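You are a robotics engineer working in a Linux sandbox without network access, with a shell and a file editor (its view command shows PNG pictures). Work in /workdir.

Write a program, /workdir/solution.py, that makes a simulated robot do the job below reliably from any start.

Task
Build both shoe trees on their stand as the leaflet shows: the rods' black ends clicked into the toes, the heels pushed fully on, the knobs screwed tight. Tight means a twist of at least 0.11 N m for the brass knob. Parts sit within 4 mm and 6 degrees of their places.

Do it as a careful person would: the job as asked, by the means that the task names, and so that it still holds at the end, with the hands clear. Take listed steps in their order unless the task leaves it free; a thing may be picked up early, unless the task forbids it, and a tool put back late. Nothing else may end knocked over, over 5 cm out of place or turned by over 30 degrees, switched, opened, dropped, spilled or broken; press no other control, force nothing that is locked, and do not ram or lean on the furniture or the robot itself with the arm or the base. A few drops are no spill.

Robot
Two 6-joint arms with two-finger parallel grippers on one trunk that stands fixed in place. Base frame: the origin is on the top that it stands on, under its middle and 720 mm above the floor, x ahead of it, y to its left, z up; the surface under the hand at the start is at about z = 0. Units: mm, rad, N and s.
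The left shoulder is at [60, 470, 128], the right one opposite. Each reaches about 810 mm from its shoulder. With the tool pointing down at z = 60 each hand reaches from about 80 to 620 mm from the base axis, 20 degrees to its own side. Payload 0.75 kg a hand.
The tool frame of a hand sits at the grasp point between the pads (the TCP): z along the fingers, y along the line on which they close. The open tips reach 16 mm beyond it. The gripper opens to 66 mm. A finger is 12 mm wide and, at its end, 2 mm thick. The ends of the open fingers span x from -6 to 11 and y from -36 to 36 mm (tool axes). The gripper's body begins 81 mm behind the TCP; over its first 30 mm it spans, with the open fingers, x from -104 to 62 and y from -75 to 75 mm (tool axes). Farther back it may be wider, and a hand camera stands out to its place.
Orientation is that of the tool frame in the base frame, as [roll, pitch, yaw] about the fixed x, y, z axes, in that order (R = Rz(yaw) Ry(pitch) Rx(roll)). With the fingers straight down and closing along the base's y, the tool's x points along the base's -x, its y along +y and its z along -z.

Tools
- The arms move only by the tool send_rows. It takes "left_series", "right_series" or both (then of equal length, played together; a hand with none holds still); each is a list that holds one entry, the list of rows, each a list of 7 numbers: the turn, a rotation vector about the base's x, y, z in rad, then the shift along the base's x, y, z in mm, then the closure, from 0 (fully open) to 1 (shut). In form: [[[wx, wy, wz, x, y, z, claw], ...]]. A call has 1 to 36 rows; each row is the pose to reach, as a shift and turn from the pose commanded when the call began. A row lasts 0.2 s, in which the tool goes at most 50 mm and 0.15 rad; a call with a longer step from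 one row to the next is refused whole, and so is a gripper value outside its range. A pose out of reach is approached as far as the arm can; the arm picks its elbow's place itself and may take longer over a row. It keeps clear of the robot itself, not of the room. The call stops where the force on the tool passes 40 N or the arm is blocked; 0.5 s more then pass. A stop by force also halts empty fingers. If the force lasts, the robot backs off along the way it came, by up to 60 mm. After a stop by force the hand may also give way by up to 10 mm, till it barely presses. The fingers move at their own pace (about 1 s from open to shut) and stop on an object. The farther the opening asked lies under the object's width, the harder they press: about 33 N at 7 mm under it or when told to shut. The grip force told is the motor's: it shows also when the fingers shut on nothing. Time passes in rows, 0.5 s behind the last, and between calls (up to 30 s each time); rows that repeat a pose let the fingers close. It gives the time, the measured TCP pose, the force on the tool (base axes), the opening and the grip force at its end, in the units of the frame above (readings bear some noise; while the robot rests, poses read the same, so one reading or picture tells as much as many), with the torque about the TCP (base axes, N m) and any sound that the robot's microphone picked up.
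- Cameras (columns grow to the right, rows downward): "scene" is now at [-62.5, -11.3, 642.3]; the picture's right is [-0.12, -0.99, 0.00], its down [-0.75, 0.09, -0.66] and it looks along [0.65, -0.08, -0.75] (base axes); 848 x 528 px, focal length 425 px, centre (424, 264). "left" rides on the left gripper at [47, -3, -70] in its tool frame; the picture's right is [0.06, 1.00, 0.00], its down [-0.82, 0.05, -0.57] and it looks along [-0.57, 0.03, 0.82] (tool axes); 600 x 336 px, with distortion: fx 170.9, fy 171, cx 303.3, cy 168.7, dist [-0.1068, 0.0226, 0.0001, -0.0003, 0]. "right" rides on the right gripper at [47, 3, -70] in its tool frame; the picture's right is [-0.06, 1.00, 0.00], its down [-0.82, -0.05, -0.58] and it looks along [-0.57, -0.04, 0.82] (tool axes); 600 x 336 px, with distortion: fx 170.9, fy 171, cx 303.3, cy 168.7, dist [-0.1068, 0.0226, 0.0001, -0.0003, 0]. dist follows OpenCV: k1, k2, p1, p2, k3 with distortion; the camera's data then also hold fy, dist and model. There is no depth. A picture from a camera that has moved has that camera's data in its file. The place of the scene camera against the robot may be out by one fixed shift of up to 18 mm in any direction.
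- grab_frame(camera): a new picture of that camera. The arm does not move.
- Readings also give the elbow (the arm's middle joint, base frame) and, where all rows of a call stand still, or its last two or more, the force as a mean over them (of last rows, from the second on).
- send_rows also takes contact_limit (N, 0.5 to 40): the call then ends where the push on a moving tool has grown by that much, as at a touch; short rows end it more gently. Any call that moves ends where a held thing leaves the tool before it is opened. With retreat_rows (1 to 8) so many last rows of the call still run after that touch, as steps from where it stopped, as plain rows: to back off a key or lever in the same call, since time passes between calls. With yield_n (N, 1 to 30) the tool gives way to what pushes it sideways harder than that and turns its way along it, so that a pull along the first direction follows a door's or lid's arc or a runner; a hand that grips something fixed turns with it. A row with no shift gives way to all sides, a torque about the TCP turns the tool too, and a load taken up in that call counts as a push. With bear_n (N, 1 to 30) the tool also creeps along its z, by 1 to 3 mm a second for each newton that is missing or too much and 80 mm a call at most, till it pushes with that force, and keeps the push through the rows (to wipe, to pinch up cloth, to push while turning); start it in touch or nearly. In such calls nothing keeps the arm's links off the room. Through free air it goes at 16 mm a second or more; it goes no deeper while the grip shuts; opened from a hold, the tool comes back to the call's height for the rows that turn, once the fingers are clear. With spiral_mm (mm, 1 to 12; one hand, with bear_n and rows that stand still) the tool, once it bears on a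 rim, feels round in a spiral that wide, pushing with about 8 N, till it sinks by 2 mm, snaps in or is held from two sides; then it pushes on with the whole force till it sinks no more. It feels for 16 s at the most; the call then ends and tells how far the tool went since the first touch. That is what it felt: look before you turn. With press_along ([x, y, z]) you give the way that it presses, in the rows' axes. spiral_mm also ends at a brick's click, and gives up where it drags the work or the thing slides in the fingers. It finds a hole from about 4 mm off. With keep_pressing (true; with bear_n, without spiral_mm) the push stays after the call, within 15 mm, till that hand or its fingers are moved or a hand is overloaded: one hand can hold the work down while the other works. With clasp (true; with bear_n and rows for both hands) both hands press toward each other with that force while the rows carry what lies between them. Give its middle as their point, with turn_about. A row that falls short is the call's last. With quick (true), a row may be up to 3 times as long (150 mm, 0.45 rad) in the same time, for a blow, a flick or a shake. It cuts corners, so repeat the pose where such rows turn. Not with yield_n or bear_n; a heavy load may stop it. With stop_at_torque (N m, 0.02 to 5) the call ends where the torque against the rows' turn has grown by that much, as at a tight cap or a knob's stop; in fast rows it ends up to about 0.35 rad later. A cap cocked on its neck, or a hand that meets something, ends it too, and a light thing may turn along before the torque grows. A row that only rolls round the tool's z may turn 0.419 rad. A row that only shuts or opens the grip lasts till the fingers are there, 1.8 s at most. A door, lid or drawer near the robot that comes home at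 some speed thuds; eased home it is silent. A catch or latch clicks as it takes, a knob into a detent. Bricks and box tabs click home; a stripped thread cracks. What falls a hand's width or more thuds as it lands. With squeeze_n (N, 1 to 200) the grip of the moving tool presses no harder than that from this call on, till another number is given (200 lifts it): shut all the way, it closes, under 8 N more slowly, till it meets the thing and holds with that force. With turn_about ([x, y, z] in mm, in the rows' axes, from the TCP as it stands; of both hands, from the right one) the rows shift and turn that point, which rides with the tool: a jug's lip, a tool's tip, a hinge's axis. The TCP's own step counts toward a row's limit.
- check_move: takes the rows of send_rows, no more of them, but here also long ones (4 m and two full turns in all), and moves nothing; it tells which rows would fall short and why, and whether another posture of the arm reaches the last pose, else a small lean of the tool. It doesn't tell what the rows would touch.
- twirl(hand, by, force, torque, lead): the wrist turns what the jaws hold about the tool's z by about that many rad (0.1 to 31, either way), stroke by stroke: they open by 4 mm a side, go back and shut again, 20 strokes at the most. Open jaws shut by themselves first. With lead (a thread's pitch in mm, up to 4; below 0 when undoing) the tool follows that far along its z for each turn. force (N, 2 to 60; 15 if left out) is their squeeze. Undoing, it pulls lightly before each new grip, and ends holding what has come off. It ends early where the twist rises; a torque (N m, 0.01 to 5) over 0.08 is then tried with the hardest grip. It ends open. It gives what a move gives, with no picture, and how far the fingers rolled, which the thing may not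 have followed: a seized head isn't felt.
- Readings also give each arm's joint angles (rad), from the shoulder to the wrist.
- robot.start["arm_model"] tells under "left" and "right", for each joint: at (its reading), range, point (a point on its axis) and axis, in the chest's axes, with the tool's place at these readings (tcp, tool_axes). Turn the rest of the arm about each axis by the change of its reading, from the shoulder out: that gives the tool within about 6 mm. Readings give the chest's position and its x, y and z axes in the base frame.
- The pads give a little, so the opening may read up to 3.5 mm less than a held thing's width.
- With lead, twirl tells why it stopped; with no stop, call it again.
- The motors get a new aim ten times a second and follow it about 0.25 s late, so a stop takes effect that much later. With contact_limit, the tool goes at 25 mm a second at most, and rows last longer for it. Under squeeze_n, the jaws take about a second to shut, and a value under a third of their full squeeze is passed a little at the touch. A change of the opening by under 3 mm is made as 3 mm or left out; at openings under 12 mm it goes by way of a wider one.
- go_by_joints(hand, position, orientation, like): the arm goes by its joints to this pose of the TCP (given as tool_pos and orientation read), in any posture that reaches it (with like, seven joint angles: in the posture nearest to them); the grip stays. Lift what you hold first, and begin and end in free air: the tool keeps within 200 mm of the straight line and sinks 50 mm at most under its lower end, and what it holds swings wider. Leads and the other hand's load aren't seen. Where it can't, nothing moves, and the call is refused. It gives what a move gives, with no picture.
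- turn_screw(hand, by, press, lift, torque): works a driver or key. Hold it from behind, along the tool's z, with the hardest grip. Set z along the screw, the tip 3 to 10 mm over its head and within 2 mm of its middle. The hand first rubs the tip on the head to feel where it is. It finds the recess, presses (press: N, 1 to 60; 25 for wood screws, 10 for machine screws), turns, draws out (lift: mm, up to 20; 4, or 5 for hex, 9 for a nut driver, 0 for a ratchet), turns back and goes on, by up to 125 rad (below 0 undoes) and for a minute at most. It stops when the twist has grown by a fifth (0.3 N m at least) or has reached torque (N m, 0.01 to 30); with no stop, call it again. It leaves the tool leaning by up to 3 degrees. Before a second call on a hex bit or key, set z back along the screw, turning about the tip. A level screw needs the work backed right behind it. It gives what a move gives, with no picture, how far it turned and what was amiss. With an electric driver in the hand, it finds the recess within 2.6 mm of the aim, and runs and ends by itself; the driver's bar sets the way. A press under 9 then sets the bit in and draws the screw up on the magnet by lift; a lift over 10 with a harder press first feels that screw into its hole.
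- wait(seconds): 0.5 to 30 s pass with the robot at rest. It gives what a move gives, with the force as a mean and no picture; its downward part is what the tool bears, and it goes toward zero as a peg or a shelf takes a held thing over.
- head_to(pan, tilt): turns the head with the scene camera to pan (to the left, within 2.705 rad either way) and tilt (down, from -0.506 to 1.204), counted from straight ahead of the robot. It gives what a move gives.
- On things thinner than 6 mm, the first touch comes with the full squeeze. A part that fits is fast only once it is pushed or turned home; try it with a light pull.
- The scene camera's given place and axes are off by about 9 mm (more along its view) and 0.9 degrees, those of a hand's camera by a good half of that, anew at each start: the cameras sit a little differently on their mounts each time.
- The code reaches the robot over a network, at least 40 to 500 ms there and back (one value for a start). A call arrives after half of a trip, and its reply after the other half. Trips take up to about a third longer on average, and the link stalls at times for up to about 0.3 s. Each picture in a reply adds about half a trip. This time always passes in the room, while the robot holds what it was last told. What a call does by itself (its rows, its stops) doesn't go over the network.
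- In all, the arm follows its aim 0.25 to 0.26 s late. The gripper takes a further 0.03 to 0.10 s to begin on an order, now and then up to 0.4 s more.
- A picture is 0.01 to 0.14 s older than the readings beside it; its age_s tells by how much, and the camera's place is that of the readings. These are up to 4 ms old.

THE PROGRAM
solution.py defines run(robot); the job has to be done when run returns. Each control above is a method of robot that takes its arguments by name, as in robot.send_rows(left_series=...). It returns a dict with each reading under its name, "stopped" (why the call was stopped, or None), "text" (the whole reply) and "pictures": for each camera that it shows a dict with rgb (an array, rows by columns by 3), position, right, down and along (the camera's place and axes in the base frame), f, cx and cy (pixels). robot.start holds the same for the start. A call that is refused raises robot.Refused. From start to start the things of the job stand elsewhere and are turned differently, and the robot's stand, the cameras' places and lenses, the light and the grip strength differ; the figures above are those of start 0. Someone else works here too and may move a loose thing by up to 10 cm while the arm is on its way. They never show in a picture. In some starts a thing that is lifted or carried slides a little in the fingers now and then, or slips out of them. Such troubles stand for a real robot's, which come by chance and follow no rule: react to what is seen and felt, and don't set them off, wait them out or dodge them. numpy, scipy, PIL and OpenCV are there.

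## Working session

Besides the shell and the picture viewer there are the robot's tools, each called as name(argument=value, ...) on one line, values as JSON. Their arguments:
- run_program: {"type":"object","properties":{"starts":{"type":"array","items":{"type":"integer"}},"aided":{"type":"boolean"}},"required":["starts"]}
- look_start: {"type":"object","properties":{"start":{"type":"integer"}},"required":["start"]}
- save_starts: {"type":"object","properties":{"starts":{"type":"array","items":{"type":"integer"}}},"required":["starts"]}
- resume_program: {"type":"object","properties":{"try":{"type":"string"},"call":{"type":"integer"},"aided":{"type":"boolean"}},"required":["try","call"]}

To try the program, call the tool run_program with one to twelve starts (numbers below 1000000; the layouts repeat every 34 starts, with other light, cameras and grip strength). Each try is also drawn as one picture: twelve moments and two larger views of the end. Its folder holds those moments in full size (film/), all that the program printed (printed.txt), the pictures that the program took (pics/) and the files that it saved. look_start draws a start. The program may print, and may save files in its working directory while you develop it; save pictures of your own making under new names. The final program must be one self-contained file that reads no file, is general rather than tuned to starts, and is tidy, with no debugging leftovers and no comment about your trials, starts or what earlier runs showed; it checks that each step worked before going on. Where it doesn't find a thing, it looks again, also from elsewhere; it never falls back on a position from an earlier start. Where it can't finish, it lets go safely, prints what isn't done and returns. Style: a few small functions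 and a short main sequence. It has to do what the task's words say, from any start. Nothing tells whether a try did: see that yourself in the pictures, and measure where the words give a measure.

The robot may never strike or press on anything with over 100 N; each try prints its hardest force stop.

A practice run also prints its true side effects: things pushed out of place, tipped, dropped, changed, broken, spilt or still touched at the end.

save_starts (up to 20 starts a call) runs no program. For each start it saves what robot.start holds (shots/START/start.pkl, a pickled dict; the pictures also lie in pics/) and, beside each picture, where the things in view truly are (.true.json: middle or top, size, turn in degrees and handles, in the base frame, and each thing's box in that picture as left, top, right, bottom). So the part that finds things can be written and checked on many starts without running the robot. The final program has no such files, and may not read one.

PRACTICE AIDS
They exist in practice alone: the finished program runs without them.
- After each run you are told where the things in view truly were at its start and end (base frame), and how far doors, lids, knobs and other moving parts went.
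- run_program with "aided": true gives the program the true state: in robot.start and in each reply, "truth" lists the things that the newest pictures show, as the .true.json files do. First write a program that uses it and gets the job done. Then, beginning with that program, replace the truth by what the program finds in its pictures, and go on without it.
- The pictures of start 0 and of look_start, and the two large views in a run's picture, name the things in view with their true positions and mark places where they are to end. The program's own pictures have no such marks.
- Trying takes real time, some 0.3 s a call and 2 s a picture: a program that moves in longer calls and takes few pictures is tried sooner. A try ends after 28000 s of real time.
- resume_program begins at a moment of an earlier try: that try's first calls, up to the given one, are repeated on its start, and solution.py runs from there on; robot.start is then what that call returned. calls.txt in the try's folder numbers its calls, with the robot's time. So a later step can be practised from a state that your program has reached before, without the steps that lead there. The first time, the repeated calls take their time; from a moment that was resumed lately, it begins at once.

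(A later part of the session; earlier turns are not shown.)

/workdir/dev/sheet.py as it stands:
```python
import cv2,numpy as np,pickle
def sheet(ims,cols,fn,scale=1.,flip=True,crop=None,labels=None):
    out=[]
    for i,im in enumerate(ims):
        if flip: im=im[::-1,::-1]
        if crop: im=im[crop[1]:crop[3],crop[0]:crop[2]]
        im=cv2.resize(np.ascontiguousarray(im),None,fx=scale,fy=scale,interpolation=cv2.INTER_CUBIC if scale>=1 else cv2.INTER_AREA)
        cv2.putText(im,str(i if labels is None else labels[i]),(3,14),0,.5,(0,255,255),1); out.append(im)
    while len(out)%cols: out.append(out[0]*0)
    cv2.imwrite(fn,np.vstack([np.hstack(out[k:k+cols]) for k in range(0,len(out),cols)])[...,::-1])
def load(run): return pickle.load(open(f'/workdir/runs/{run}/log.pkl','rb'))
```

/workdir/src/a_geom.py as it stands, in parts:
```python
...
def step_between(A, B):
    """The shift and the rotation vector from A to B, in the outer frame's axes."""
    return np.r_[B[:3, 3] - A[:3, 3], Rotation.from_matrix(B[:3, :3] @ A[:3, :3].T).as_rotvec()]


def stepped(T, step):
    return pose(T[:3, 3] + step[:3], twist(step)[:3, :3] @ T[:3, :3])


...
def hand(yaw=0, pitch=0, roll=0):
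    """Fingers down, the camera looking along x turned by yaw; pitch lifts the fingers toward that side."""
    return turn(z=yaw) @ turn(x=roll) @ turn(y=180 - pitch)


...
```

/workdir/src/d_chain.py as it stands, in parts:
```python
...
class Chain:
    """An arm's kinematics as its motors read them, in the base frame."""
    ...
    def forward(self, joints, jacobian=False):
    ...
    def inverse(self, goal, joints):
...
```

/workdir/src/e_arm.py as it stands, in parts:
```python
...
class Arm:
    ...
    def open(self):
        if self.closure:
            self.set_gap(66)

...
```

```bash
cd /workdir; cat src/h_steps.py dev/hooks.py dev/x5.py; cat dev/t27.py; cat dev/lg.sh
```

```text
# ---------------------------------------------------------------- the steps

def seat_toe(bench, x):
    """Slides a toe into its recess, nose first."""
    place = shift(x, TOE_BACK, RECESS_FLOOR)
    bench.locate(bench.left)
    arm, T = bench.find([bench.left], Toe, (x, 110, 0))
    hold = bench.take(arm, Toe, T, bench.choose(arm, Toe, T, Toe.grips, [place])[0])
    nose_down = place @ about((0, 110, 0), turn(x=-7))
    hold.carry(shift(0, -9, 36) @ nose_down, 64)
    hold.follow()
    for z in 18, 10:
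        arm.move(hold.tool(shift(0, -9, z) @ nose_down), 8)
    hold.follow()
    arm.glide([hold.tool(T) for T in (shift(0, -9, 2) @ nose_down, shift(0, 2, 2) @ nose_down, shift(0, 2, 0.5) @ place)])
    arm.push(np.array([0, 0, -3]))
    note('toe at', hold.where)  # dev
    hold.feel()
    if hold.where[2, 3] > RECESS_FLOOR + 3.5:
        raise Failed('the toe did not sink into its recess')
    hold.release()
    bench.view(arm, spot_of(Toe, place), 170, -90)
    fit = fit_part(bench.masked(arm.look()), SeatedToe, place, spread((2, 2)))
    note('TOE', fit)  # dev
    bench.placed[Toe, x] = place


def see_toe(bench, x):
    arm = bench.right
    arm.open()
    arm.travel(arm.viewing((x, TOE_BACK, 47), 130, hand(90, 15), 0.05), 100)
    picture = arm.look()
    for (part, *_), T in bench.placed.items():
        if part is Rod:
            picture.cover(part, T, 1)
    cov = spread(((2, 2, 0.2), (0.2, 0.2, 1)))
    fits = [fit_part(picture, SeatedToe, shift(x, TOE_BACK + y, RECESS_FLOOR), cov) for y in (-3, 1)]
    fit = max(fits, key=lambda fit: fit.count)
    if fit.share < 0.5:
        raise Failed('the toe is not seen in its recess')
    return fit.pose


def peck(hold, place, aside):
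    """Aims a rod's tip at the bore by sight and feels whether it goes in. Gives the bore's pose, or None."""
    arm = hold.arm
    hold.follow_tip(arm.look(), range(-15, 16, 3))
    for y in -58, -48:
        arm.move(hold.tool(shift(y=y) @ place), 8)
    picture = arm.look()
    hold.follow_tip(picture, [0])
    mouth = fit_pose(picture, lambda eye: bore(np.zeros(3), 3.6, -1, eye), place, spread(((2, 0.1, 2), 0.01)))
    note('mouth', mouth)  # dev
    truth('rod', hold.where, picture)  # dev
    place = shift(*aside) @ (mouth.pose if mouth.share > 0.7 else place)
    for y in -36, -26:
        arm.move(hold.tool(shift(y=y) @ place), 8)
    note('tip at', apply(inv(place) @ hold.where, (0, 20, 0)))  # dev
    for y, least in (-15, -17.5), (-9, -12.5):
        arm.glide([hold.tool(shift(y=y) @ place)], 4)
        note('TIP', np.array(aside), apply(inv(place) @ hold.where, (0, 20, 0)), _ST['last']['right_force'])  # dev
        if (inv(place) @ hold.where)[1, 3] < least:
            arm.glide([hold.tool(shift(y=-36) @ place)], 8)
            return None
    return place


def click_home(hold, place):
    """Pushes ever harder on a rod that has entered its bore. Tells whether it clicked."""
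    arm, snaps = hold.arm, hold.arm.snaps
    arm.glide([hold.tool(shift(y=1) @ place)], 4)
    for force in 8, 12, 15, 18, 21, 24, 24:
        note('before', force, apply(inv(place) @ hold.where, (0, 20, 0)), _ST['last']['right_force'])  # dev
        if arm.snaps > snaps or (inv(place) @ hold.where)[1, 3] > 7:
            break
        arm.push(place[:3, 1] * force)
    if arm.snaps == snaps:
        arm.glide([hold.tool(shift(y=-36) @ place)], 4)
    return arm.snaps > snaps


def insert_rod(bench, x, side):
    bench.press(x)
    place = see_toe(bench, x) @ shift(side, 0, TOE_BORE_HEIGHT) @ turn(y=-25)
    arm, T = bench.find([bench.right], Rod, (x, -200, 0))
    hold = bench.take(arm, Rod, T, bench.choose(arm, Rod, T, Rod.grips, [T])[0])
    for dx, dz in (0, 0), (0, 0), (0, 1.2), (0, -1.2), (1.2, 0), (-1.2, 0):
        hold.carry(shift(0, -62, 18) @ place, 55)
        entered = peck(hold, place, (dx, 0, dz))
        if entered is not None and click_home(hold, entered):
            bench.placed[Rod, x, side] = place
            return hold.release()
    raise Failed('the rod did not click into the toe')


def see_heel(bench, T):
    """Looks at a tree from behind for its heel, which is near a pose. Gives the picture and the heel's pose."""
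    arm = bench.right
    arm.open()
    arm.travel(arm.viewing(apply(T, (0, 50, 15)), 180, hand(90, 0), 0.2))
    picture = arm.look()
    cov = spread(((3, 3, 0.2), (0.2, 0.2, 4)))
    fit = max((fit_part(picture, Heel, shift(y=y) @ T, cov) for y in (0, 5, -5)), key=lambda fit: fit.count)
    if fit.share < 0.45:
        raise Failed('the heel is not seen on the stand')
    return picture, fit.pose


def slide_on(hold, place):
    """Slides a heel along the stand onto the rods until it goes no farther. Tells whether it did."""
    for dx in 0, 0, 2, -2, 4, -4:
        hold.arm.glide([hold.tool(place @ shift(dx, y)) for y in (-34, -27, -21, -14)], 4)
        note('HEEL', dx, inv(place) @ hold.where, _ST['last']['right_force'])  # dev
        if (inv(place) @ hold.where)[1, 3] > -17.5:
            hold.arm.glide([hold.tool(place @ shift(y=y)) for y in (-6, 4)], 4)
            for force in 6, 10, 14, 18:
                before = hold.where
                hold.arm.push(place[:3, 1] * force)
                note('HEEL push', force, inv(place) @ hold.where, _ST['last']['right_force'])  # dev
                if force > 6 and (inv(place) @ hold.where)[1, 3] > -3.5 and hold.where[1, 3] - before[1, 3] < 0.7:
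                    return True
    hold.arm.glide([hold.tool(place @ shift(y=-36))], 4)
    return False


def take_heel(bench, T):
    """Takes a heel that stands on the stand by its sides, low down."""
    bench.loose = []
    hold = bench.take(bench.right, Heel, T, shift(0, 10, 12) @ hand(90, 25) @ shift(-3, 0, -16))
    hold.origin = None
    return hold


def mount_heel(bench, x):
    behind = shift(x, -118, STAND_TOP)
    bench.press(x)
    arm, T = bench.find([bench.right], Heel, spot_of(Heel, behind))
    if outside(T[:3, 3], [(x - 8, -128, 28), (x + 8, -75, 37)]) > 0 or norm(step_between(T, behind)[3:]) > 0.2:
        bench.take(arm, Heel, T, bench.choose(arm, Heel, T, Heel.grips, [behind])[0]).put_down(behind, 72)
        T = behind
    picture, T = see_heel(bench, T)
    picture.cover(Heel, T)
    cov = spread(((1.5, 1.5, 0.2), (0.2, 0.2, 1)))
    toe = fit_part(picture, RoddedToe, shift(x, TOE_BACK - 1, RECESS_FLOOR), cov).pose
    place = toe @ shift(0, -TOE_TO_HEEL, STAND_TOP - RECESS_FLOOR + 0.3)
    hold = take_heel(bench, T)
    if not slide_on(hold, place):
        raise Failed('the heel did not go onto the rods')
    hold.release()
    picture, T = see_heel(bench, place)
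    truth('heel', T, picture)  # dev
    if (inv(place) @ T)[1, 3] < -4:
        raise Failed('the heel is not fully on')
    bench.placed[Heel, x] = T


def plan_knob(bench, arm, T):
    """The grip and the place for a knob's next move: upright to where both arms reach, or else one turn nearer to upright."""
    if lean(T) < 20:
        spots, tilts = apply(inv(bench.stand), [(165, y, 0) for y in (0, 55, -55)]), [0]
    else:
        side = np.sign(arm.chain.shoulder[1])
        spots = np.array([(x, side * y, 0) for x, y in ((-20, 330), (20, 290), (-70, 290))])
        tilts = (0, 90) if lean(T) < 135 else (90, 180)
    others = [spot_of(Knob, other) for other in bench.sighted + [other for _, other in bench.loose]]
    others = [other for other in others if norm(other - spot_of(Knob, T)) > 20]
    spots = [spot for spot in spots if all(norm((other - spot)[:2]) > 50 for other in others)]
    for tilt in tilts:
        rests = [turn(z=yaw) @ turn(x=tilt) @ turn(z=spin)
                 for yaw in range(0, 360, 30) for spin in (range(0, 360, 60) if tilt == 90 else [0])]
        with suppress(Failed):
            return bench.choose(arm, Knob, T, Knob.grips, [resting(Knob, rest, spot) for spot in spots for rest in rests])
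    raise Failed('there is no room to take the knob')


def fetch_knob(bench):
    """Hands a knob over by way of the table, standing it up first if need be. Gives the right hand's hold."""
    expected = []
    for _ in range(6):
        arm, T = bench.find(list(bench.arms), Knob, (-180, 0, 0), *expected)
        truth('knob', T)  # dev
        if arm is bench.right and lean(T) < 10 and any(bench.room(arm, T @ G, Knob.opening) > 3 for G in Knob.screwing_grips):
            checkpoint(bench, 'relay%d' % len(bench.placed), T=T)  # dev
            return bench.take(arm, Knob, T, bench.choose(arm, Knob, T, Knob.screwing_grips, [T])[0])
        grip, place = plan_knob(bench, arm, T)
        bench.take(arm, Knob, T, grip).put_down(place, 95 if lean(T) < 20 else 50)
        expected = [place]
    raise Failed('the knob could not be stood up')


def wound_back(arm, point):
    """The hand upright at a point, with its wrist turned back as far as it goes."""
    return shift(*point) @ hand(arm.bearing(point) + 160)


def see_under(hold, heel, cov):
    """Fits a heel over which the hand holds a knob."""
    picture = hold.arm.look()
    picture.cover(Knob, hold.where)
    return picture, fit_part(picture, Heel, heel, cov)


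def see_stud(hold, heel):
    """Gives the top of a heel's stud."""
    picture, fit = see_under(hold, heel, spread(((2, 2, 0.2), (0.2, 0.2, 2))))
    if fit.share < 0.45:
        raise Failed('the heel is not seen on the stand')
    stud = fit_pose(picture, lambda eye: outline(Heel.stud, eye, YELLOW, 0.7), fit.pose, spread(((1, 1, 0.1), 0.01)))
    note('stud', stud)  # dev
    truth('heel', stud.pose)  # dev
    return stud.pose if stud.share > 0.6 else fit.pose


def pull_test(hold, heel):
    """Lifts a knob a little. Tells whether the heel comes along."""
    arm = hold.arm
    heel, low = see_under(hold, heel, spread(((2, 2, 0.2), (0.2, 0.2, 3))))[1].pose, arm.pose
    arm.glide([shift(z=5) @ low], 3)
    picture, stayed = see_under(hold, heel, spread((0.3, 0.3)))
    came = fit_part(picture, Heel, shift(*step_between(low, arm.pose)[:3]) @ heel, spread((0.3, 1)))
    note('PULL', step_between(low, arm.pose)[:3], stayed, came)  # dev
    truth('heel', heel)  # dev
    arm.glide([shift(z=-1) @ low], 3)
    return came.count > stayed.count


def start_knob(bench, x):
    """Sets a knob on its stud and gives it the first turn."""
    hold = fetch_knob(bench)
    arm, heel = hold.arm, bench.placed[Heel, x]
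    for dx, dy in ASIDES[x]:  # (0, 0), (0, 0), (1.5, 0), (-1.5, 0), (0, 1.5), (0, -1.5):
        def above(height):
            return wound_back(arm, apply(heel, (dx, dy, STUD_TOP + height))) @ shift(*-hold.pose[:3, 3])

        arm.travel(above(28), 130)
        hold.feel()
        heel = see_stud(hold, heel)
        for height in 16, 6:
            arm.move(above(height), 8)
        arm.glide([above(-4)], 4)
        note('KNOB', (dx, dy), inv(heel) @ hold.where, _ST['last']['right_force'], arm.gap)  # dev
        truth('knob', hold.where, arm.look())  # dev
        arm.roll(320)
        note('KNOB rolled', inv(heel) @ hold.where, _ST['last']['right_force'], _ST['last']['right_torque'], arm.gap)  # dev
        truth('knob', hold.where, arm.look())  # dev
        hold.feel()
        if pull_test(hold, heel):
            bench.placed[Knob, x] = heel @ shift(z=HEEL_HEIGHT + 3)
            return hold.release()
    raise Failed('the knob did not catch its thread')


def tighten_knob(bench, x):
    """Screws a knob down stroke by stroke. The hand also keeps the heel in line with its toe."""
    arm = bench.right
    goal = wound_back(arm, np.array([x, TOE_BACK + 1 - TOE_TO_HEEL, STAND_TOP + HEEL_HEIGHT + 20]))
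    arm.set_gap(Knob.opening)
    arm.travel(shift(z=35) @ goal, 130)
    arm.move(shift(z=8) @ goal, 8)
    for stroke in range(14):
        arm.move(goal, 8)
        arm.settle(goal, 0.8)
        arm.set_gap(0)
        if abs(arm.gap + 1.5 - Knob.width) > 4:
            raise Failed('the knob is not on its stud')
        reply = arm.roll(320, **STOPS[x])
        note('STROKE', stroke, step_between(goal, arm.pose)[:3], reply['right_force'], str(reply['right_torque']), arm.gap, arm.joints[5] * 57.3)  # dev
        truth('knob', arm.pose @ shift(z=20) @ turn(x=180), arm.look())  # dev
        if reply['stopped'] or stroke == 9:
            break
        arm.set_gap(36)
        arm.roll(-320)
    checkpoint(bench, 'tight%d' % len(bench.placed))  # dev
    arm.push(np.zeros(3))
    arm.set_gap(Knob.opening)
    arm.move(shift(z=50) @ arm.pose)
    picture, T = see_heel(bench, bench.placed[Heel, x])
    truth('heel', T)  # dev
    truth('knob', fit_part(picture, Knob, T @ shift(z=HEEL_HEIGHT), spread(((0.5, 0.5, 2), 0.2))).pose)  # dev


def persist(bench, step, *args):
    """Does a step; after a mishap it clears the hands, looks for the stand and begins the step again."""
    for tries_left in range(4, -1, -1):
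        try:
            return step(bench, *args)
        except (Failed, bench.robot.Refused) as reason:
            note('MISHAP', str(reason))  # dev
            if not tries_left:
                raise
            bench.clear()
            bench.locate(bench.right)
            bench.park(bench.right)


def run(robot):
    bench = Bench(robot)
    bench.park(bench.right)
    for arm, side in (bench.left, 1), (bench.right, -1):
        if not (calibrate(arm, side) or calibrate(arm, side)):
            raise Failed(f'the {arm.name} arm could not be calibrated')
        bench.park(arm)
    checkpoint(bench, 'cal')  # dev
    for x in TREES:
        persist(bench, seat_toe, x)
    bench.locate(bench.left)
    checkpoint(bench, 'toes')  # dev
    for x in TREES:
        for side in BORES:
            persist(bench, insert_rod, x, side)
    bench.let_up()
    bench.locate(bench.right)
    checkpoint(bench, 'rods')  # dev
    for x in TREES:
        persist(bench, mount_heel, x)
    bench.clear()
    checkpoint(bench, 'heels')  # dev
    for x in TREES:
        persist(bench, start_knob, x)
        persist(bench, tighten_knob, x)
        bench.clear()


# ======== development hooks ========
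import pickle as _pk, traceback as _tb, os as _os, time as _tm
np.set_printoptions(precision=1, suppress=True, linewidth=200)
_OUT = open('log.txt', 'w'); _ST = dict(depth=0, calls=0, t=0., pics=[], robot=None)
def _f(v):
    if isinstance(v, np.ndarray) and v.shape == (4, 4):
        R = v[:3, :3]
        return '<%.1f %.1f %.1f | h%.1f z(%.1f %.1f %s)>' % (*v[:3, 3], heading(v), *np.degrees(np.arcsin(np.clip(R[:2, 2], -1, 1))), '+' if R[2, 2] > 0 else '-')
    if isinstance(v, Fit): return 'Fit(%.2f n%d %s %s)' % (v.share, v.count, _f(getattr(v, 'pose', '')), v.x * [1, 1, 1, 57.3, 57.3, 57.3] if len(v.x) == 6 else '')
    if isinstance(v, type): return v.__name__
    if isinstance(v, Arm): return v.name
    if isinstance(v, Picture): return 'pic%s' % getattr(v, 'n', '')
    if isinstance(v, (list, tuple)): return '[' + ' '.join(_f(x) for x in v[:8]) + ']'
    if isinstance(v, np.ndarray): return str(v) if v.size <= 8 else 'arr'
    if isinstance(v, (float, np.floating)): return '%.2f' % v
    if isinstance(v, (int, str, bool, np.bool_, np.integer)) or v is None: return str(v)
    return ''
def note(*a): print('%d %.0fs' % (_ST['calls'], _ST['t']), ' ' * _ST['depth'] + ' '.join(_f(x) for x in a), file=_OUT, flush=True)
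def _loud(e): note('   !', str(e))
_finit = Failed.__init__
Failed.__init__ = lambda s, *a: (Exception.__init__(s, *a), _loud(s))[0]
def _trace(owner, name, enter=False, extra=None):
    d = owner if isinstance(owner, dict) else None
    if (name not in d) if d is not None else not hasattr(owner, name): return
    fn = d[name] if d is not None else getattr(owner, name)
    def w(*a, **k):
        if enter: note('>', name, *a)
        _ST['depth'] += 1
        try: r = fn(*a, **k)
        finally: _ST['depth'] -= 1
        if not _ST.get('mute'): note(name, *(() if enter else a), '->', r, *(extra(a, k, r) if extra else ()))
        return r
    if d is not None: d[name] = w
    else: setattr(owner, name, w)
class _Proxy:
    def __init__(s, r): s._r = r; s.start = r.start; s.Refused = r.Refused
    def __getattr__(s, n):
        fn = getattr(s._r, n)
        def w(**k):
            r = fn(**k)
            if n == 'check_move':
                _ST['calls'] += 1
                if 'short' in r['text']: note('  # check', r['text'][:110])
                return r
            _ST['calls'] += 1; _ST['t'] = r.get('time', _ST['t']); _ST['last'] = r
            opts = {a: b for a, b in k.items() if 'series' not in a}
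            tail = [l for l in r['text'].split('\n') if l.strip() and not l.startswith(('time', 'left', 'right', 'chest', 'head', 'stops so far', 'hardest press'))]
            if n != 'grab_frame' and (r.get('stopped') or tail and tail != _ST.get('plain') or set(opts) - {'squeeze_n', 'seconds'}):
                note('  #', n, str(opts), 'STOP' if r.get('stopped') else '', ' / '.join(tail)[:400], str([a for a, b in r.items() if not a.startswith(('time', 'left', 'right', 'chest', 'head', 'text', 'stop', 'pictures', 'truth'))])[:200])
            if 'truth' in r: _ST['truth'] = r['truth']
            return r
        return w
_grab = grab
def grab(robot, camera):
    r = robot.grab_frame(camera=camera); d = r['pictures'][camera]; p = Picture(d); p.n = len(_ST['pics']); p.traces = []; p.cam = camera
    _flush(); _ST['pics'].append(p); p.data = d; p.truth = r.get('truth'); return p
def _flush():
    for p in _ST['pics']:
        if p is not None:
            _pk.dump(dict(data=p.data, cam=p.cam, pose=p.pose, tool=getattr(p, 'tool', None), joints=getattr(p, 'joints', None), free=np.packbits(p.free), traces=p.traces[-4:], t=_ST['t'], truth=p.truth), open('p%03d.pkl' % p.n, 'wb'))
    _ST['pics'][:] = [None] * len(_ST['pics'])
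_init = Fit.__init__
def _fit(s, picture, *a, **k):
    _init(s, picture, *a, **k)
    if hasattr(s, 'trace') and hasattr(picture, 'traces') and not _ST.get('mute'): picture.traces.append(s.trace)
Fit.__init__ = _fit
def _muted(name):
    if name not in globals(): return
    fn = globals()[name]
    def w(*a, **k):
        m = _ST.get('mute'); _ST['mute'] = True
        try: r = fn(*a, **k)
        finally: _ST['mute'] = m
        if name == 'recognise' and r is not None: fit_part(a[0], a[1], r, spread((.3, .3)))
        return r
    globals()[name] = w
def _where(a, k, r):
    arm = a[0]; e = step_between(a[1], arm.pose) * [1, 1, 1, 57.3, 57.3, 57.3]
    return 'err', e, 'F', np.array(_ST['last'].get(arm.name + '_force', [0.]), float), 'gap', arm.gap
_G = globals()
for _n in ('recognise', 'fit_stand'): _muted(_n)
_muted('recognise_knob')
for _n in ('fit_part', 'sightings', 'recognise', 'recognise_knob', 'find_stand', 'rod_guesses'): _trace(_G, _n)
_trace(Bench, 'anchor')
for _n in ('calibrate', 'seat_toe', 'insert_rod', 'mount_heel', 'start_knob', 'tighten_knob', 'fetch_knob', 'true_up'): _trace(_G, _n, True)
for _n in ('move', 'settle'): _trace(Arm, _n, extra=_where)
_trace(Arm, 'set_gap', extra=lambda a, k, r: ('gap', a[0].gap, 'N', r[a[0].name + '_grip_force']))
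if 0: _trace(Arm, 'press', extra=lambda a, k, r: (a[0].pose, 'F', np.array(_ST['last'].get(a[0].name + '_force', [0.]), float), 'gap', a[0].gap))
for _n in ('fit_stand', 'fit_fingers'): _trace(Calibration, _n)
for _n in ('find', 'take', 'examine', 'clear', 'press'): _trace(Bench, _n, True)
for _n in ('choose',): _trace(Bench, _n)
_send = Arm.send; _SENDS = []
def _s(self, aims, *a, **k):
    a0, q0 = self.aim, self.joints; r = _send(self, aims, *a, **k)
    _SENDS.append(dict(arm=self.name, call=_ST['calls'], a0=a0, q0=q0, aim=aims[-1], q=self.joints, doubt=self.doubt.copy(), F=r[self.name + '_force'], M=r[self.name + '_torque'], k=k, n=len(aims), gap=self.gap, J=self.chain.forward(self.joints, True)[1], lag0=self.lag(self.joints, 0), text=r['text']))
    return r
Arm.send = _s
def _plain(o):
    if isinstance(o, (Bench, Arm, Chain, Calibration)): return {'__': type(o).__name__, **{k: _plain(v) for k, v in vars(o).items() if k not in ('robot', 'arms', 'hold')}}
    return o
def checkpoint(bench, name, **extra):
    d = _plain(bench); d['placed'] = {(k[0].__name__, *k[1:]): T for k, T in bench.placed.items()}; d['loose'] = []; d['extra'] = extra
    _pk.dump(d, open('cp_%s.pkl' % name, 'wb')); note('CHECKPOINT', name, 'call', _ST['calls'])
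def restore(robot, path):
    def build(d):
        o = object.__new__(_G[d['__']])
        for k, v in d.items(): setattr(o, k, build(v) if isinstance(v, dict) and '__' in v else v)
        return o
    b = build(_pk.load(open(path, 'rb'))); b.placed = {(_G[k[0]], *k[1:]): T for k, T in b.placed.items()}
    b.sighted, b.misses = [], 0
    b.robot = b.left.robot = b.right.robot = robot; b.arms = b.left, b.right; b.left.hold = b.right.hold = None
    return b
def truth(kind, T, picture=None):
    things = _ST.get('truth')
    if not things: return
    things = things['things'] if isinstance(things, dict) else things
    stand = [t for t in things if t['name'] == 'shoe tree stand']
    if stand: _ST['stand'] = stand[0]
    stand = _ST.get('stand'); S = inv(shift(*stand['centre'][:2]) @ turn(z=(stand['yaw'] + 45) % 90 - 45))
    mine = apply(T, dict(rod=(0, -38, 0), heel=(0, 0, 26), knob=(0, 0, 11), toe=(0, 57.5, 26))[kind])
    near = sorted(((norm(apply(S, t['centre']) - mine), k) for k, t in enumerate(things) if kind in t['name']))
    if near:
        t = things[near[0][1]]; note('TRUTH', kind, 'true', apply(S, t['centre']), 'mine-true', mine - apply(S, t['centre']), 'yaw', t.get('yaw'), 'tilt', t.get('tilt'), 'stand', str(stand['centre']), stand['yaw'], T)
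_run = run
def run(robot):
    try: (_G.get('dev_run') or _run)(_Proxy(robot))
    except Exception: note(_tb.format_exc()); print(_tb.format_exc()[-400:])
    _pk.dump(_SENDS, open('sends.pkl', 'wb')); _flush(); note('END cpu', _tm.process_time())

def resume(robot, pattern):
    import glob
    def off(path):
        b = restore(robot, path)
        return sum(norm(a.told[:3, 3] - robot.start[a.name + '_tool_pos']) + 100 * norm(a.chain.zero - np.array(robot.start['arm_model'][a.name]['at'])[JOINTS]) * 0 for a in b.arms)
    path = min(sorted(glob.glob('/workdir/runs/' + pattern), reverse=True), key=off)
    note('RESUMED', path, off(path)); return restore(robot, path)
ASIDES = {50: [(4, 0), (2.5, 0), (0, 0), (0, 0)], -50: [(0, -3.2), (0, 1.8), (0, 0), (0, 0)]}
STOPS = {50: dict(stop_at_torque=0.16), -50: {}}
def dev_run(robot):
    bench = resume(robot, '015_start*/cp_heels.pkl')
    for x in TREES:
        start_knob(bench, x)
        tighten_knob(bench, x)
        bench.clear()
from core import *
np.set_printoptions(precision=1,suppress=True,linewidth=200)
o=[]
for n in range(34):
    st=pickle.load(open(f'/workdir/shots/{n}/start.pkl','rb'))
    o.append([1000*step_between(hand(0),reading(st,a))[3:] for a in ('left','right')])
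o=np.array(o); print('start orient mean',o.mean(0),'sd',o.std(0))
for run in ('015_start0','015_start6','015_start25'):
  S=pickle.load(open(f'/workdir/runs/{run}/sends.pkl','rb')); st=pickle.load(open(f'/workdir/shots/{run[9:]}/start.pkl','rb'))
  for name in ('left','right'):
    ch=Chain(st['arm_model'][name],st['chest position']); C=hand(0)@np.eye(4); C[:3,3]=st[name+'_tool_pos']; rows=[]; synced=0
    for s in S:
        if s['arm']!=name: continue
        if 'commanded pose is now' in s['text'] or 'stopped' in s['text']:
            C=ch.forward(s['q']); synced+=1; continue
        C=stepped(C,step_between(ch.forward(s['a0']),ch.forward(s['aim'])))
        qc=ch.inverse(C,s['aim'])
        if s['n']>8 and abs(s['gap']-33)>20:
            T=ch.forward(s['q']); rows.append(np.r_[synced,norm((T[:3,3]-ch.shoulder)[:2]),s['q'][5]*57.3,1000*(qc-s['q'])])
    rows=np.array(rows)
    for sy in np.unique(rows[:,0]):
        r=rows[rows[:,0]==sy]
        if len(r)<12: continue
        for lo,hi in ((-180,-60),(-60,60),(60,180)):
            k=(r[:,2]>=lo)&(r[:,2]<hi)
            if k.sum()>3: print(run,name,'sync',int(sy),'q6',lo,'n',k.sum(),'reach %.0f'%r[k,1].mean(),'mean',r[k,3:].mean(0),'sd',r[k,3:].std(0),'pitch %.1f sd %.1f'%((r[k,4]+r[k,5]+r[k,7]).mean(),(r[k,4]+r[k,5]+r[k,7]).std()))
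#!/bin/bash
# lg.sh run from-pattern grep-pattern
awk "/$2/{f=1} f" /workdir/runs/$1/log.txt | grep -E "${3:-.}" | sed -E 's/ arr//; s/ -> True//; s/  +/ /g' | cut -c1-${4:-210}
```

```bash
cd /workdir/dev; python t27.py; python - <<'E'
import pickle,glob
seen=set()
for f in sorted(glob.glob('/workdir/runs/01[3-9]*/sends.pkl')):
    for s in pickle.load(open(f,'rb')):
        t=[l for l in s['text'].split('\n') if l.strip() and not l.startswith(('time', 'left', 'right', 'chest', 'head', 'stops so far', 'hardest press'))]
        t=' / '.join(t)
        import re
        k=re.sub(r'[-\d.]+','#',t)
        if k not in seen:
            seen.add(k); print(f[14:26],s['call'],s['arm'],t[:700])
E
```

```text
start orient mean [[  8.    7.3  -1. ]
 [-10.    7.6   1.2]] sd [[1.9 1.  0.9]
 [3.5 1.8 1. ]]
015_start0 left sync 0 q6 -180 n 9 reach 462 mean [ 13.6  30.   18.2  -3.6 -20.  -14.7] sd [11.2 53.2 13.2 15.2  8.3 13.8] pitch 28.2 sd 65.9
015_start0 left sync 0 q6 -60 n 130 reach 359 mean [ -27.2   51.9  154.6   80.6 -105.   -32.3] sd [26.3 53.3 82.8 34.2 38.7 35.2] pitch 101.5 sd 47.4
015_start0 left sync 0 q6 60 n 11 reach 271 mean [  22.9 -108.7  321.2   59.8 -362.8   23.9] sd [  8.1  34.5  98.1  17.7 110.    7.6] pitch -150.3 sd 46.4
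015_start0 right sync 0 q6 -60 n 15 reach 433 mean [  3.6  -6.9  11.5 -10.1 -24.2   7.5] sd [ 2.7 15.1 10.5 10.5  8.3 13. ] pitch -19.6 sd 11.8
015_start0 right sync 2 q6 -180 n 13 reach 249 mean [ -9.3 -23.9  11.9  11.5  -7.5 -10.2] sd [ 5.6 10.   4.   5.5  5.1  5.8] pitch -19.4 sd 9.8
015_start0 right sync 2 q6 -60 n 68 reach 324 mean [ -3.2 -21.   11.2   7.5 -15.    0.6] sd [ 5.1 13.3  7.7  2.9  4.5  5.7] pitch -24.9 sd 6.0
015_start0 right sync 2 q6 60 n 10 reach 239 mean [ 16.3  -1.7  -1.6 -10.   -8.8  20.9] sd [1.9 1.2 1.4 1.  1.5 2.6] pitch -12.1 sd 1.2
015_start6 left sync 0 q6 -180 n 6 reach 495 mean [  2.3 -19.4  14.6   7.1 -29.3 -10.4] sd [ 2.8 13.4 12.2 11.   6.8  9.1] pitch -34.1 sd 14.6
015_start6 left sync 0 q6 -60 n 178 reach 326 mean [  4.9   3.2   8.1  -5.8 -21.    6.7] sd [ 4.3 13.7  9.9  2.4  7.1  5.8] pitch -9.8 sd 8.9
015_start6 left sync 0 q6 60 n 11 reach 278 mean [ -2.9 -12.3   9.2   6.8 -20.5   1.6] sd [2.5 3.1 4.8 2.1 3.1 3.6] pitch -23.5 sd 6.2
015_start6 right sync 0 q6 -180 n 16 reach 301 mean [  0.2  -7.   18.9  -3.5 -23.4  -0.9] sd [ 3.  13.8  5.1  4.1  3.9  3.8] pitch -11.6 sd 14.7
015_start6 right sync 0 q6 -60 n 84 reach 326 mean [ -1.2  -2.9   4.5  -2.  -13.8   3.5] sd [ 3.8 12.6 10.5  6.9  5.2  8.6] pitch -12.3 sd 5.1
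015_start6 right sync 0 q6 60 n 11 reach 271 mean [ -2.8  -2.2   8.8   5.  -24.4   1.3] sd [3.1 2.5 2.3 1.5 1.8 4.3] pitch -17.7 sd 1.8
015_start25 left sync 0 q6 -180 n 9 reach 461 mean [  3.8 -16.3   6.5   6.9 -25.4  -6.9] sd [ 2.  16.  11.9  9.8  8.2  8.7] pitch -35.2 sd 14.9
015_start25 left sync 0 q6 -60 n 20 reach 445 mean [  3.2  -6.4   3.2  -7.  -17.9   8.4] sd [ 3.1 13.3 10.6  4.5  6.9  7.3] pitch -21.1 sd 10.2
015_start25 right sync 0 q6 -180 n 6 reach 380 mean [  2.3 -15.4  11.9  -2.5 -31.4  -1.7] sd [ 3.6 16.1  6.3  6.5  2.9  5.1] pitch -34.9 sd 12.9
015_start25 right sync 0 q6 -60 n 29 reach 416 mean [  3.7  -2.2   0.4 -12.1 -17.4  11.9] sd [ 3.6 17.4 10.6 13.1  7.5 15.6] pitch -19.3 sd 12.0
013_start0/s 6 right 
013_start0/s 141 right heard: snap
013_start6/s 299 right stopped in row 7 (right hand): the force on the tool passed its limit at 40 N (the readings are from after the stop); the commanded pose is now the measured one
015_start0/s 198 right heard: snap / stopped in row 3 (right hand): the force on the tool passed its limit at 40 N (the readings are from after the stop); the commanded pose is now the measured one
015_start0/s 321 right stopped in row 7 (right hand): the held thing left the tool; the commanded pose is now the measured one
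015_start25/ 572 left stopped in row 7 (left hand): the held thing left the tool; the commanded pose is now the measured one
019_start6/s 162 right stopped in row 15 (right hand): the torque grew by the amount asked; the commanded pose is now the measured one
```

```bash
cd /workdir/dev; cat core.py | head -50; cat > t28.py <<'E'
from core import *
import sys
np.set_printoptions(precision=0,suppress=True,linewidth=200)
run,name=sys.argv[1:3]; lo,hi=map(int,sys.argv[3:5])
S=pickle.load(open(f'/workdir/runs/{run}/sends.pkl','rb')); st=pickle.load(open(f'/workdir/shots/{run[9:]}/start.pkl','rb'))
ch=Chain(st['arm_model'][name],st['chest position']); C=hand(0)@np.eye(4); C[:3,3]=st[name+'_tool_pos']
prev=None
for s in S:
    if s['arm']!=name:
        if 'stopped' in s['text']: print(s['call'],'other stopped')
        continue
    if 'commanded pose is now' in s['text']:
        C=ch.forward(s['q']); print(s['call'],'SYNC'); continue
    C=stepped(C,step_between(ch.forward(s['a0']),ch.forward(s['aim'])))
    qc=ch.inverse(C,s['aim']); e=step_between(ch.forward(s['aim']),C)*[1,1,1,1e3,1e3,1e3]
    jump=prev is not None and norm((e-prev)[:3])>8
    if lo<=s['call']<=hi or jump: print(s['call'],s['n'],'pos',ch.forward(s['q'])[:3,3],'C-aim',e,'aim-q',1000*(s['aim']-s['q']),'F',np.array(s['F']))
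    prev=e
E
python t28.py 015_start0 left 0 0
```

```text
import glob,sys,pickle
sys.path.insert(0,'/workdir/dev')
from sheet import *
_src={f.split('/')[-1]:open(f).read() for f in sorted(glob.glob('/workdir/src/*.py'))}
for k in sorted(_src): exec(compile(_src[k],k,'exec'))
np.set_printoptions(precision=2,suppress=True,linewidth=170)
def reading(r,n): return pose(r[n+'_tool_pos'],Rotation.from_euler('xyz',r[n+'_orientation']).as_matrix())
def show(rgb,traces,sc=2):
    im=cv2.resize(np.uint8(np.clip(rgb,0,255)),None,fx=sc,fy=sc,interpolation=cv2.INTER_CUBIC)
    for px,found,good in traces:
        for u,g in zip(px,good):
            if np.abs(u).max()<3000: cv2.circle(im,tuple(np.int32((u+.5)*sc*16-8)),10,(0,255,0) if g else (255,0,0),-1,cv2.LINE_AA,4)
    return im
def oldmask(p,gap):
    h=(gap-66)*.86
    p.hide([(0,168),(130,168),(238-h,136),(252-h,138),(210-h*1.8,275),(170-h*2,336),(0,336)],6); p.hide([(600,170),(470,175),(360+h,138),(348+h,142),(385+h*1.8,285),(420+h*2,336),(600,336)],6)
def replay(run,name,stand=shift(345,-25,0),verbose=False):
    s,L=load(run); ch=Chain(s['arm_model'][name],np.array([0,0,128.]))
    mount=inv(reading(s,name))@Picture(s['pictures'][name]).pose; cal=Calibration(ch,mount,stand); out={}
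    for rnd in (0,1):
      if rnd: cal.cov=cal.cov*9+Calibration(ch,mount,stand).cov*.002
      for i,l in enumerate(L):
        if l['cam']!=name: continue
        p=Picture(l['pic']); q=ch.inverse(p.pose@inv(mount),l['q']); p.gap=l['r'][name+'_finger_gap']; oldmask(p,p.gap)
        p.free[cv2.dilate(p.maps[...,CEDAR],np.ones((5,5)))>.7]=0
        before=cal.camera(q); p.joints=q
        f=cal.fit_stand(p); p.pose=cal.camera(q); p.fit=f; p.q=q; p.tool=cal.tool(q)
        p.free[:]=1; oldmask(p,p.gap)
        if verbose and not rnd: print(i,round(f.share,2),f.count,step_between(before,p.pose)*[1,1,1,57,57,57])
        out[i]=p
    return cal,out
198 other stopped
207 54 pos [264. 285. 303.] C-aim [-11.   1. -24.   9.  57. -11.] aim-q [-10. -26.  60.   9. -34.  16.] F [ 6. -4. -1.]
212 2 pos [263. 285. 305.] C-aim [-10.   2. -38.   6.  71.  15.] aim-q [  3. -15.   7.  -3.   2.   3.] F [ 5. -4.  0.]
321 other stopped
330 52 pos [266. 285. 303.] C-aim [-22.   6. -60.  14. 132.   7.] aim-q [ -4. -28.  61.   8. -33.  17.] F [ 6. -4. -2.]
335 2 pos [265. 286. 305.] C-aim [-23.   6. -73.  12. 145.  28.] aim-q [  1. -16.   9.  -1.   0.   1.] F [ 5. -4.  0.]
```

```bash
cd /workdir; dev/lg.sh 019_start6 "CHECKPOINT relay" "KNOB|PULL|STROKE|TRUTH|stud|STOP" 230 | head -70; cat dev/pv.py dev/z1.py; ls runs/019_start6 | grep -v '^p[0-9]'
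```

```text
61 1051s stud Fit(0.88 n7 <51.7 -82.3 32.5 | h1.3 z(-0.1 0.1 +)> [ 0.9 -0.3 -0. 0. 0. -0. ])
61 1051s TRUTH heel true [ 53. -82. 58.] mine-true [-1.4 -0.3 0.5] yaw -88.00 tilt 0 stand [341.0, -76.0, 29.0] -90.00 <51.7 -82.3 32.5 | h1.3 z(-0.1 0.1 +)>
64 1057s KNOB [4 0] <5.0 0.4 51.4 | h-158.5 z(-0.4 -0.2 +)> [11.00 10.90 16.30] 21.40
65 1057s TRUTH knob true [ 59. -80. 95.] mine-true [-2.5 -1.7 -0.1] yaw -22.00 tilt 4 stand [341.0, -76.0, 29.0] -90.00 <56.6 -81.7 83.9 | h-157.2 z(-0.5 -0.1 +)>
67 1066s KNOB rolled <6.1 -0.1 51.6 | h-117.9 z(-0.1 -0.7 +)> [12.80 8.30 16.20] [-0.22 0.46 0.03] 21.40
68 1066s TRUTH knob true [ 60. -81. 95.] mine-true [-2.3 -1.3 0.1] yaw 19.00 tilt 4 stand [341.0, -76.0, 29.0] -90.00 <57.7 -82.2 84.1 | h-116.6 z(-0.1 -0.6 +)>
71 1069s PULL [-1.5 -0.6 5.6] Fit(0.79 n34 <50.0 -82.5 32.5 | h0.8 z(-0.1 0.0 +)> [-0.8 -0.2 0.1 0. 0. 0.3]) Fit(0.81 n34 <49.9 -82.4 38.0 | h0.7 z(-1.0 -0.5 +)> [ 0.3 0.2 -0. 0.5 -0.9 0.2])
71 1069s TRUTH heel true [ 53. -82. 58.] mine-true [-2.2 -0.2 0.4] yaw -89.00 tilt 0 stand [341.0, -76.0, 29.0] -90.00 <50.8 -82.3 32.4 | h0.5 z(-0.1 0.1 +)>
76 1091s stud Fit(0.91 n10 <51.2 -82.6 32.4 | h0.9 z(-0.2 0.1 +)> [ 1.1 -0.7 -0. 0. 0. 0. ])
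76 1091s TRUTH heel true [ 53. -82. 58.] mine-true [-1.9 -0.5 0.4] yaw -89.00 tilt 0 stand [341.0, -76.0, 29.0] -90.00 <51.2 -82.6 32.4 | h0.9 z(-0.2 0.1 +)>
79 1097s KNOB [2.50 0] <1.5 -1.0 50.3 | h-158.1 z(-0.0 -0.1 +)> [5.60 4.10 15.80] 21.40
80 1097s TRUTH knob true [ 55. -82. 94.] mine-true [-2.5 -1.4 -0.2] yaw -22.00 tilt 1 stand [341.0, -76.0, 29.0] -90.00 <52.6 -83.4 82.8 | h-157.1 z(-0.2 -0.0 +)>
82 1106s KNOB rolled <0.9 -0.1 49.5 | h-117.5 z(0.8 -0.1 +)> [5.30 2.00 16.00] [-0.51 0.33 0.08] 21.40
83 1106s TRUTH knob true [ 55. -81. 93.] mine-true [-2.9 -1.5 -0.1] yaw 19.00 tilt 1 stand [341.0, -76.0, 29.0] -90.00 <52.0 -82.5 81.9 | h-116.5 z(0.5 -0.0 +)>
86 1109s PULL [-1.1 0.3 5.2] Fit(0.78 n35 <50.3 -82.8 32.4 | h-1.0 z(-0.6 0.2 +)> [-1. -0.3 0.1 -0.1 -0.4 0.4]) Fit(0.86 n37 <50.1 -82.4 37.5 | h-0.6 z(-0.4 0.5 +)> [-0.1 -0.1 -0.1 -0.3 -0.2 0.7])
86 1109s TRUTH heel true [ 53. -82. 64.] mine-true [-1.9 -0.4 -5.6] yaw -90.00 tilt 1 stand [341.0, -75.0, 29.0] -90.00 <51.2 -82.5 32.4 | h-1.3 z(-0.2 0.2 +)>
106 1160s STROKE 0 [1.2 0.9 2.3] [3.00 0.90 0.50] [-0.2, 0.26, 0.0] 20.50 159.94
107 1160s TRUTH knob true [ 54. -82. 95.] mine-true [-2.8 0.9 -5.1] yaw 59.00 tilt 0 stand [341.0, -75.0, 29.0] -90.00 <51.1 -81.0 78.9 | h63.4 z(0.2 -0.4 +)>
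114 1184s STROKE 1 [-0.9 -1.2 2.6] [0.90 1.40 -4.20] [0.14, -0.35, 0.07] 20.20 159.18
115 1184s TRUTH knob true [ 52. -82. 95.] mine-true [-3. -1.2 -4.8] yaw 108.00 tilt 1 stand [341.0, -75.0, 29.0] -90.00 <48.9 -83.3 79.2 | h64.2 z(0.6 0.2 +)>
127 1212s STROKE 2 [2. 1.6 1.5] [11.90 10.00 1.80] [-0.25, 0.37, 0.04] 21.40 159.23
128 1212s TRUTH knob true [ 53. -84. 91.] mine-true [-1.1 3.6 -1.8] yaw 151.00 tilt 1 stand [341.0, -75.0, 29.0] -90.00 <51.7 -80.4 78.2 | h63.9 z(1.0 -0.1 +)>
139 1240s STROKE 3 [ 1. 0.7 -0.2] [5.90 6.40 0.70] [-0.14, 0.16, 0.02] 21.60 159.62
140 1240s TRUTH knob true [ 53. -82. 89.] mine-true [-2. 0.8 -1.6] yaw -167.00 tilt 0 stand [341.0, -75.0, 29.0] -90.00 <50.9 -81.2 76.4 | h63.7 z(0.2 -0.4 +)>
148 1266s STROKE 4 [-1.1 -2.3 -0.8] [7.80 8.80 4.70] [-0.32, 0.24, 0.09] 21.40 159.56
149 1266s TRUTH knob true [ 52. -83. 88.] mine-true [-3.2 -1.3 -1.2] yaw -126.00 tilt 1 stand [341.0, -75.0, 29.0] -90.00 <48.7 -84.2 75.8 | h63.6 z(0.6 -0.2 +)>
162 1298s # send_rows {'stop_at_torque': 0.16} STOP stopped in row 15 (right hand): the torque grew by the amount asked; the commanded pose is now the measured one []
162 1298s STROKE 5 [ 2. -0.3 0.9] [0.20 -0.90 -0.60] [0.05, -0.05, -0.1] 21.60 116.09
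163 1298s TRUTH knob true [ 55. -83. 89.] mine-true [-3.2 0.7 -0.4] yaw -26.00 tilt 3 stand [341.0, -75.0, 29.0] -90.00 <51.5 -82.3 77.6 | h106.8 z(1.4 0.2 +)>
170 1315s TRUTH heel true [ 54. -83. 58.] mine-true [-1.7 1. 0.4] yaw -88.00 tilt 0 stand [341.0, -75.0, 29.0] -90.00 <52.3 -82.0 32.4 | h1.6 z(0.0 0.0 +)>
170 1315s TRUTH knob true [ 54. -83. 87.] mine-true [-1.6 0.7 -1.4] yaw -23.00 tilt 0 stand [341.0, -75.0, 29.0] -90.00 <52.4 -82.3 74.6 | h1.6 z(0.0 0.0 +)>
183 1345s TRUTH knob true [ 65. 412. 20.] mine-true [-1.9 0.1 0. ] yaw -131.00 tilt 0 stand [341.0, -75.0, 29.0] -90.00 <63.1 412.1 9.0 | h-0.4 z(0.0 0.0 +)>
214 1418s TRUTH knob true [-186. 74. 11.] mine-true [-1.1 0.9 0. ] yaw -131.00 tilt 0 stand [341.0, -75.0, 29.0] -90.00 <-187.1 74.9 0.0 | h-2.5 z(-0.0 0.0 +)>
230 1462s stud Fit(0.90 n18 <-47.6 -82.2 32.5 | h1.4 z(-0.1 0.0 +)> [ 1. -0.6 -0. 0. 0. -0. ])
230 1462s TRUTH heel true [-46. -83. 58.] mine-true [-1.7 0.8 0.5] yaw -88.00 tilt 0 stand [341.0, -75.0, 29.0] -90.00 <-47.6 -82.2 32.5 | h1.4 z(-0.1 0.0 +)>
233 1468s KNOB [0 -3.20] <-1.3 -2.8 50.0 | h-148.7 z(-0.0 0.1 +)> [4.80 6.80 17.40] 21.40
234 1468s TRUTH knob true [-46. -85. 93.] mine-true [-3. 0. 0.5] yaw 84.00 tilt 0 stand [341.0, -75.0, 29.0] -90.00 <-48.9 -85.0 82.5 | h-147.3 z(-0.1 0.1 +)>
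236 1478s KNOB rolled <-0.6 -2.9 49.3 | h-107.9 z(0.4 -0.5 +)> [-3.50 -0.60 8.60] [-0.13 -0.14 0.08] 21.40
237 1478s TRUTH knob true [-46. -85. 93.] mine-true [-2.2 -0.2 -0.2] yaw 124.00 tilt 0 stand [341.0, -75.0, 29.0] -90.00 <-48.3 -85.1 81.8 | h-106.5 z(0.3 -0.5 +)>
240 1480s PULL [-2. -0.2 3.7] Fit(0.57 n26 <-49.7 -85.2 32.5 | h1.9 z(-0.4 0.2 +)> [-1.4 -0.7 -0.1 -0.2 -0.4 0. ]) Fit(0.70 n31 <-50.6 -85.2 36.4 | h2.0 z(0.1 0.4 +)> [-0.1 -0.4 0.1 -0.4 0.2 0.1])
240 1480s TRUTH heel true [-48. -86. 62.] mine-true [-0.5 1.6 -3.4] yaw -88.00 tilt 1 stand [341.0, -75.0, 29.0] -90.00 <-48.4 -84.4 32.6 | h1.9 z(-0.1 0.0 +)>
257 1526s STROKE 0 [-0.9 -0.5 -0.2] [0.40 2.50 -3.50] [0.33, -0.29, 0.11] 20.30 159.62
258 1526s TRUTH knob true [-49. -85. 92.] mine-true [-2. 2.5 -4.6] yaw 163.00 tilt 1 stand [341.0, -75.0, 29.0] -90.00 <-51.1 -82.5 76.4 | h73.8 z(0.4 -0.2 +)>
266 1551s STROKE 1 [1.8 3. 3. ] [3.90 5.30 -0.50] [-0.04, 0.1, 0.03] 19.80 159.50
267 1551s TRUTH knob true [-48. -86. 94.] mine-true [-0.3 7.1 -3.4] yaw -158.00 tilt 3 stand [341.0, -75.0, 29.0] -90.00 <-48.4 -78.8 79.6 | h73.6 z(0.5 -0.6 +)>
275 1576s STROKE 2 [-0.9 0.1 -1.9] [6.60 8.20 2.70] [-0.34, 0.34, 0.0] 20.30 160.05
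276 1576s TRUTH knob true [-49. -83. 90.] mine-true [-2. 1. -4.3] yaw -117.00 tilt 0 stand [341.0, -75.0, 29.0] -90.00 <-51.0 -82.0 74.7 | h73.7 z(0.2 0.0 +)>
288 1605s STROKE 3 [2.9 5.7 1.4] [8.70 10.10 2.70] [-0.37, 0.32, 0.03] 19.40 159.68
289 1605s TRUTH knob true [-47. -84. 90.] mine-true [-0.1 7.8 -1. ] yaw -76.00 tilt 3 stand [341.0, -75.0, 29.0] -90.00 <-47.2 -76.0 78.0 | h73.5 z(0.3 -0.9 +)>
301 1634s STROKE 4 [-2.1 -1.8 -0.7] [-1.20 -0.30 1.50] [-0.36, 0.2, 0.08] 21.40 159.37
302 1634s TRUTH knob true [-50. -83. 89.] mine-true [-2.2 -0.9 -2.1] yaw -33.00 tilt 1 stand [341.0, -75.0, 29.0] -90.00 <-52.4 -83.9 75.9 | h74.2 z(0.6 0.3 +)>
310 1658s # send_rows {} STOP stopped in row 16 (right hand): the held thing left the tool; the commanded pose is now the measured one []
310 1658s STROKE 5 [-0.7 5.8 1.9] [-1.10 1.10 -0.70] [-0.1, -0.03, 0.06] 0.00 130.00
311 1658s TRUTH knob true [-41. -94. 88.] mine-true [-9.7 18. 1.5] yaw 89.00 tilt 3 stand [341.0, -75.0, 29.0] -90.00 <-50.8 -75.9 78.5 | h103.7 z(0.3 -0.7 +)>
318 1675s TRUTH heel true [-44. -92. 58.] mine-true [-2.5 0.6 0.5] yaw -84.00 tilt 0 stand [341.0, -75.0, 29.0] -90.00 <-46.5 -91.4 32.5 | h6.0 z(0.0 -0.0 +)>
318 1675s TRUTH knob true [-44. -92. 87.] mine-true [-1.9 0.1 -3. ] yaw 88.00 tilt 0 stand [341.0, -75.0, 29.0] -90.00 <-45.9 -91.9 73.0 | h6.0 z(0.0 -0.0 +)>
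"""pv.py run n1 n2 ... [-c size] : sheet of logged pictures with fit traces"""
import sys; from core import *
def getpic(run,n):
    d=pickle.load(open(glob.glob(f'/workdir/runs/{run}*/p{int(n):03d}.pkl')[0],'rb')); p=Picture(d['data']); p.pose=d['pose']; p.tool=d['tool']; p.joints=d['joints']; p.traces=d['traces']
    p.free=np.unpackbits(d['free'])[:p.free.size].reshape(p.free.shape); return p
if __name__=='__main__':
    a=sys.argv[1:]; size=None
    if '-c' in a: k=a.index('-c'); size=int(a[k+1]); a=a[:k]+a[k+2:]
    ims=[];lab=[]
    for x in a:
        if '_start' in x: run=x; continue
        p=getpic(run,x); rgb=255*(np.clip(p.rgb,0,255)/255)**.8*(1-.15*(1-p.free[...,None])*np.array([1,1,0])); lab.append(x)
        if size:
            sc=max(1,round(400/size)); im=show(rgb,p.traces[-1:],sc); c=np.median(p.traces[-1][0],0) if p.traces else np.array([300,168])
            c=np.int32(np.clip(c,size/2,np.array(rgb.shape[1::-1])-size/2)*sc); h=size*sc//2; ims.append(im[c[1]-h:c[1]+h,c[0]-h:c[0]+h])
        else: ims.append(cv2.resize(show(rgb,p.traces,2),(750,420),interpolation=cv2.INTER_AREA))
    sheet(ims,min(len(ims),4 if size else 2),'/workdir/v/a.png',flip=False,labels=lab)
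import sys; from pv import *
# z1.py run x0 y0 x1 y1 scale n...
run=sys.argv[1]; x0,y0,x1,y1,sc=map(int,sys.argv[2:7]); ims=[]; lab=[]
for a in sys.argv[7:]:
    if '_start' in a: run=a; continue
    p=getpic(run,a.rstrip('r')); rgb=255*(np.clip(p.data['rgb'] if hasattr(p,'data') else p.rgb,0,255)/255)**.7
    ims.append(show(rgb,[] if a.endswith('r') else p.traces[-1:],sc)[y0*sc:y1*sc,x0*sc:x1*sc]); lab.append(a)
sheet(ims,min(len(ims),max(1,1600//((x1-x0)*sc))),'/workdir/v/a.png',flip=False,labels=lab)
calls.txt
cp_relay8.pkl
cp_relay9.pkl
cp_tight10.pkl
cp_tight9.pkl
film
film.png
log.txt
pics
printed.txt
sends.pkl
solution.py
```

```bash
cd /workdir; grep -n -B3 "PULL" runs/019_start6/log.txt | grep -oE "pic[0-9]+|PULL" | tr '\n' ' '; cd dev; python z1.py 019_start6 200 60 400 260 3 $(grep -B4 PULL ../runs/019_start6/log.txt | grep -oE "pic[0-9]+" | uniq | sed 's/pic//; s/$/r/' | tr '\n' ' ')
```

```text
pic12 pic13 pic13 PULL pic17 pic18 pic18 PULL pic38 pic39 pic39 PULL 
```

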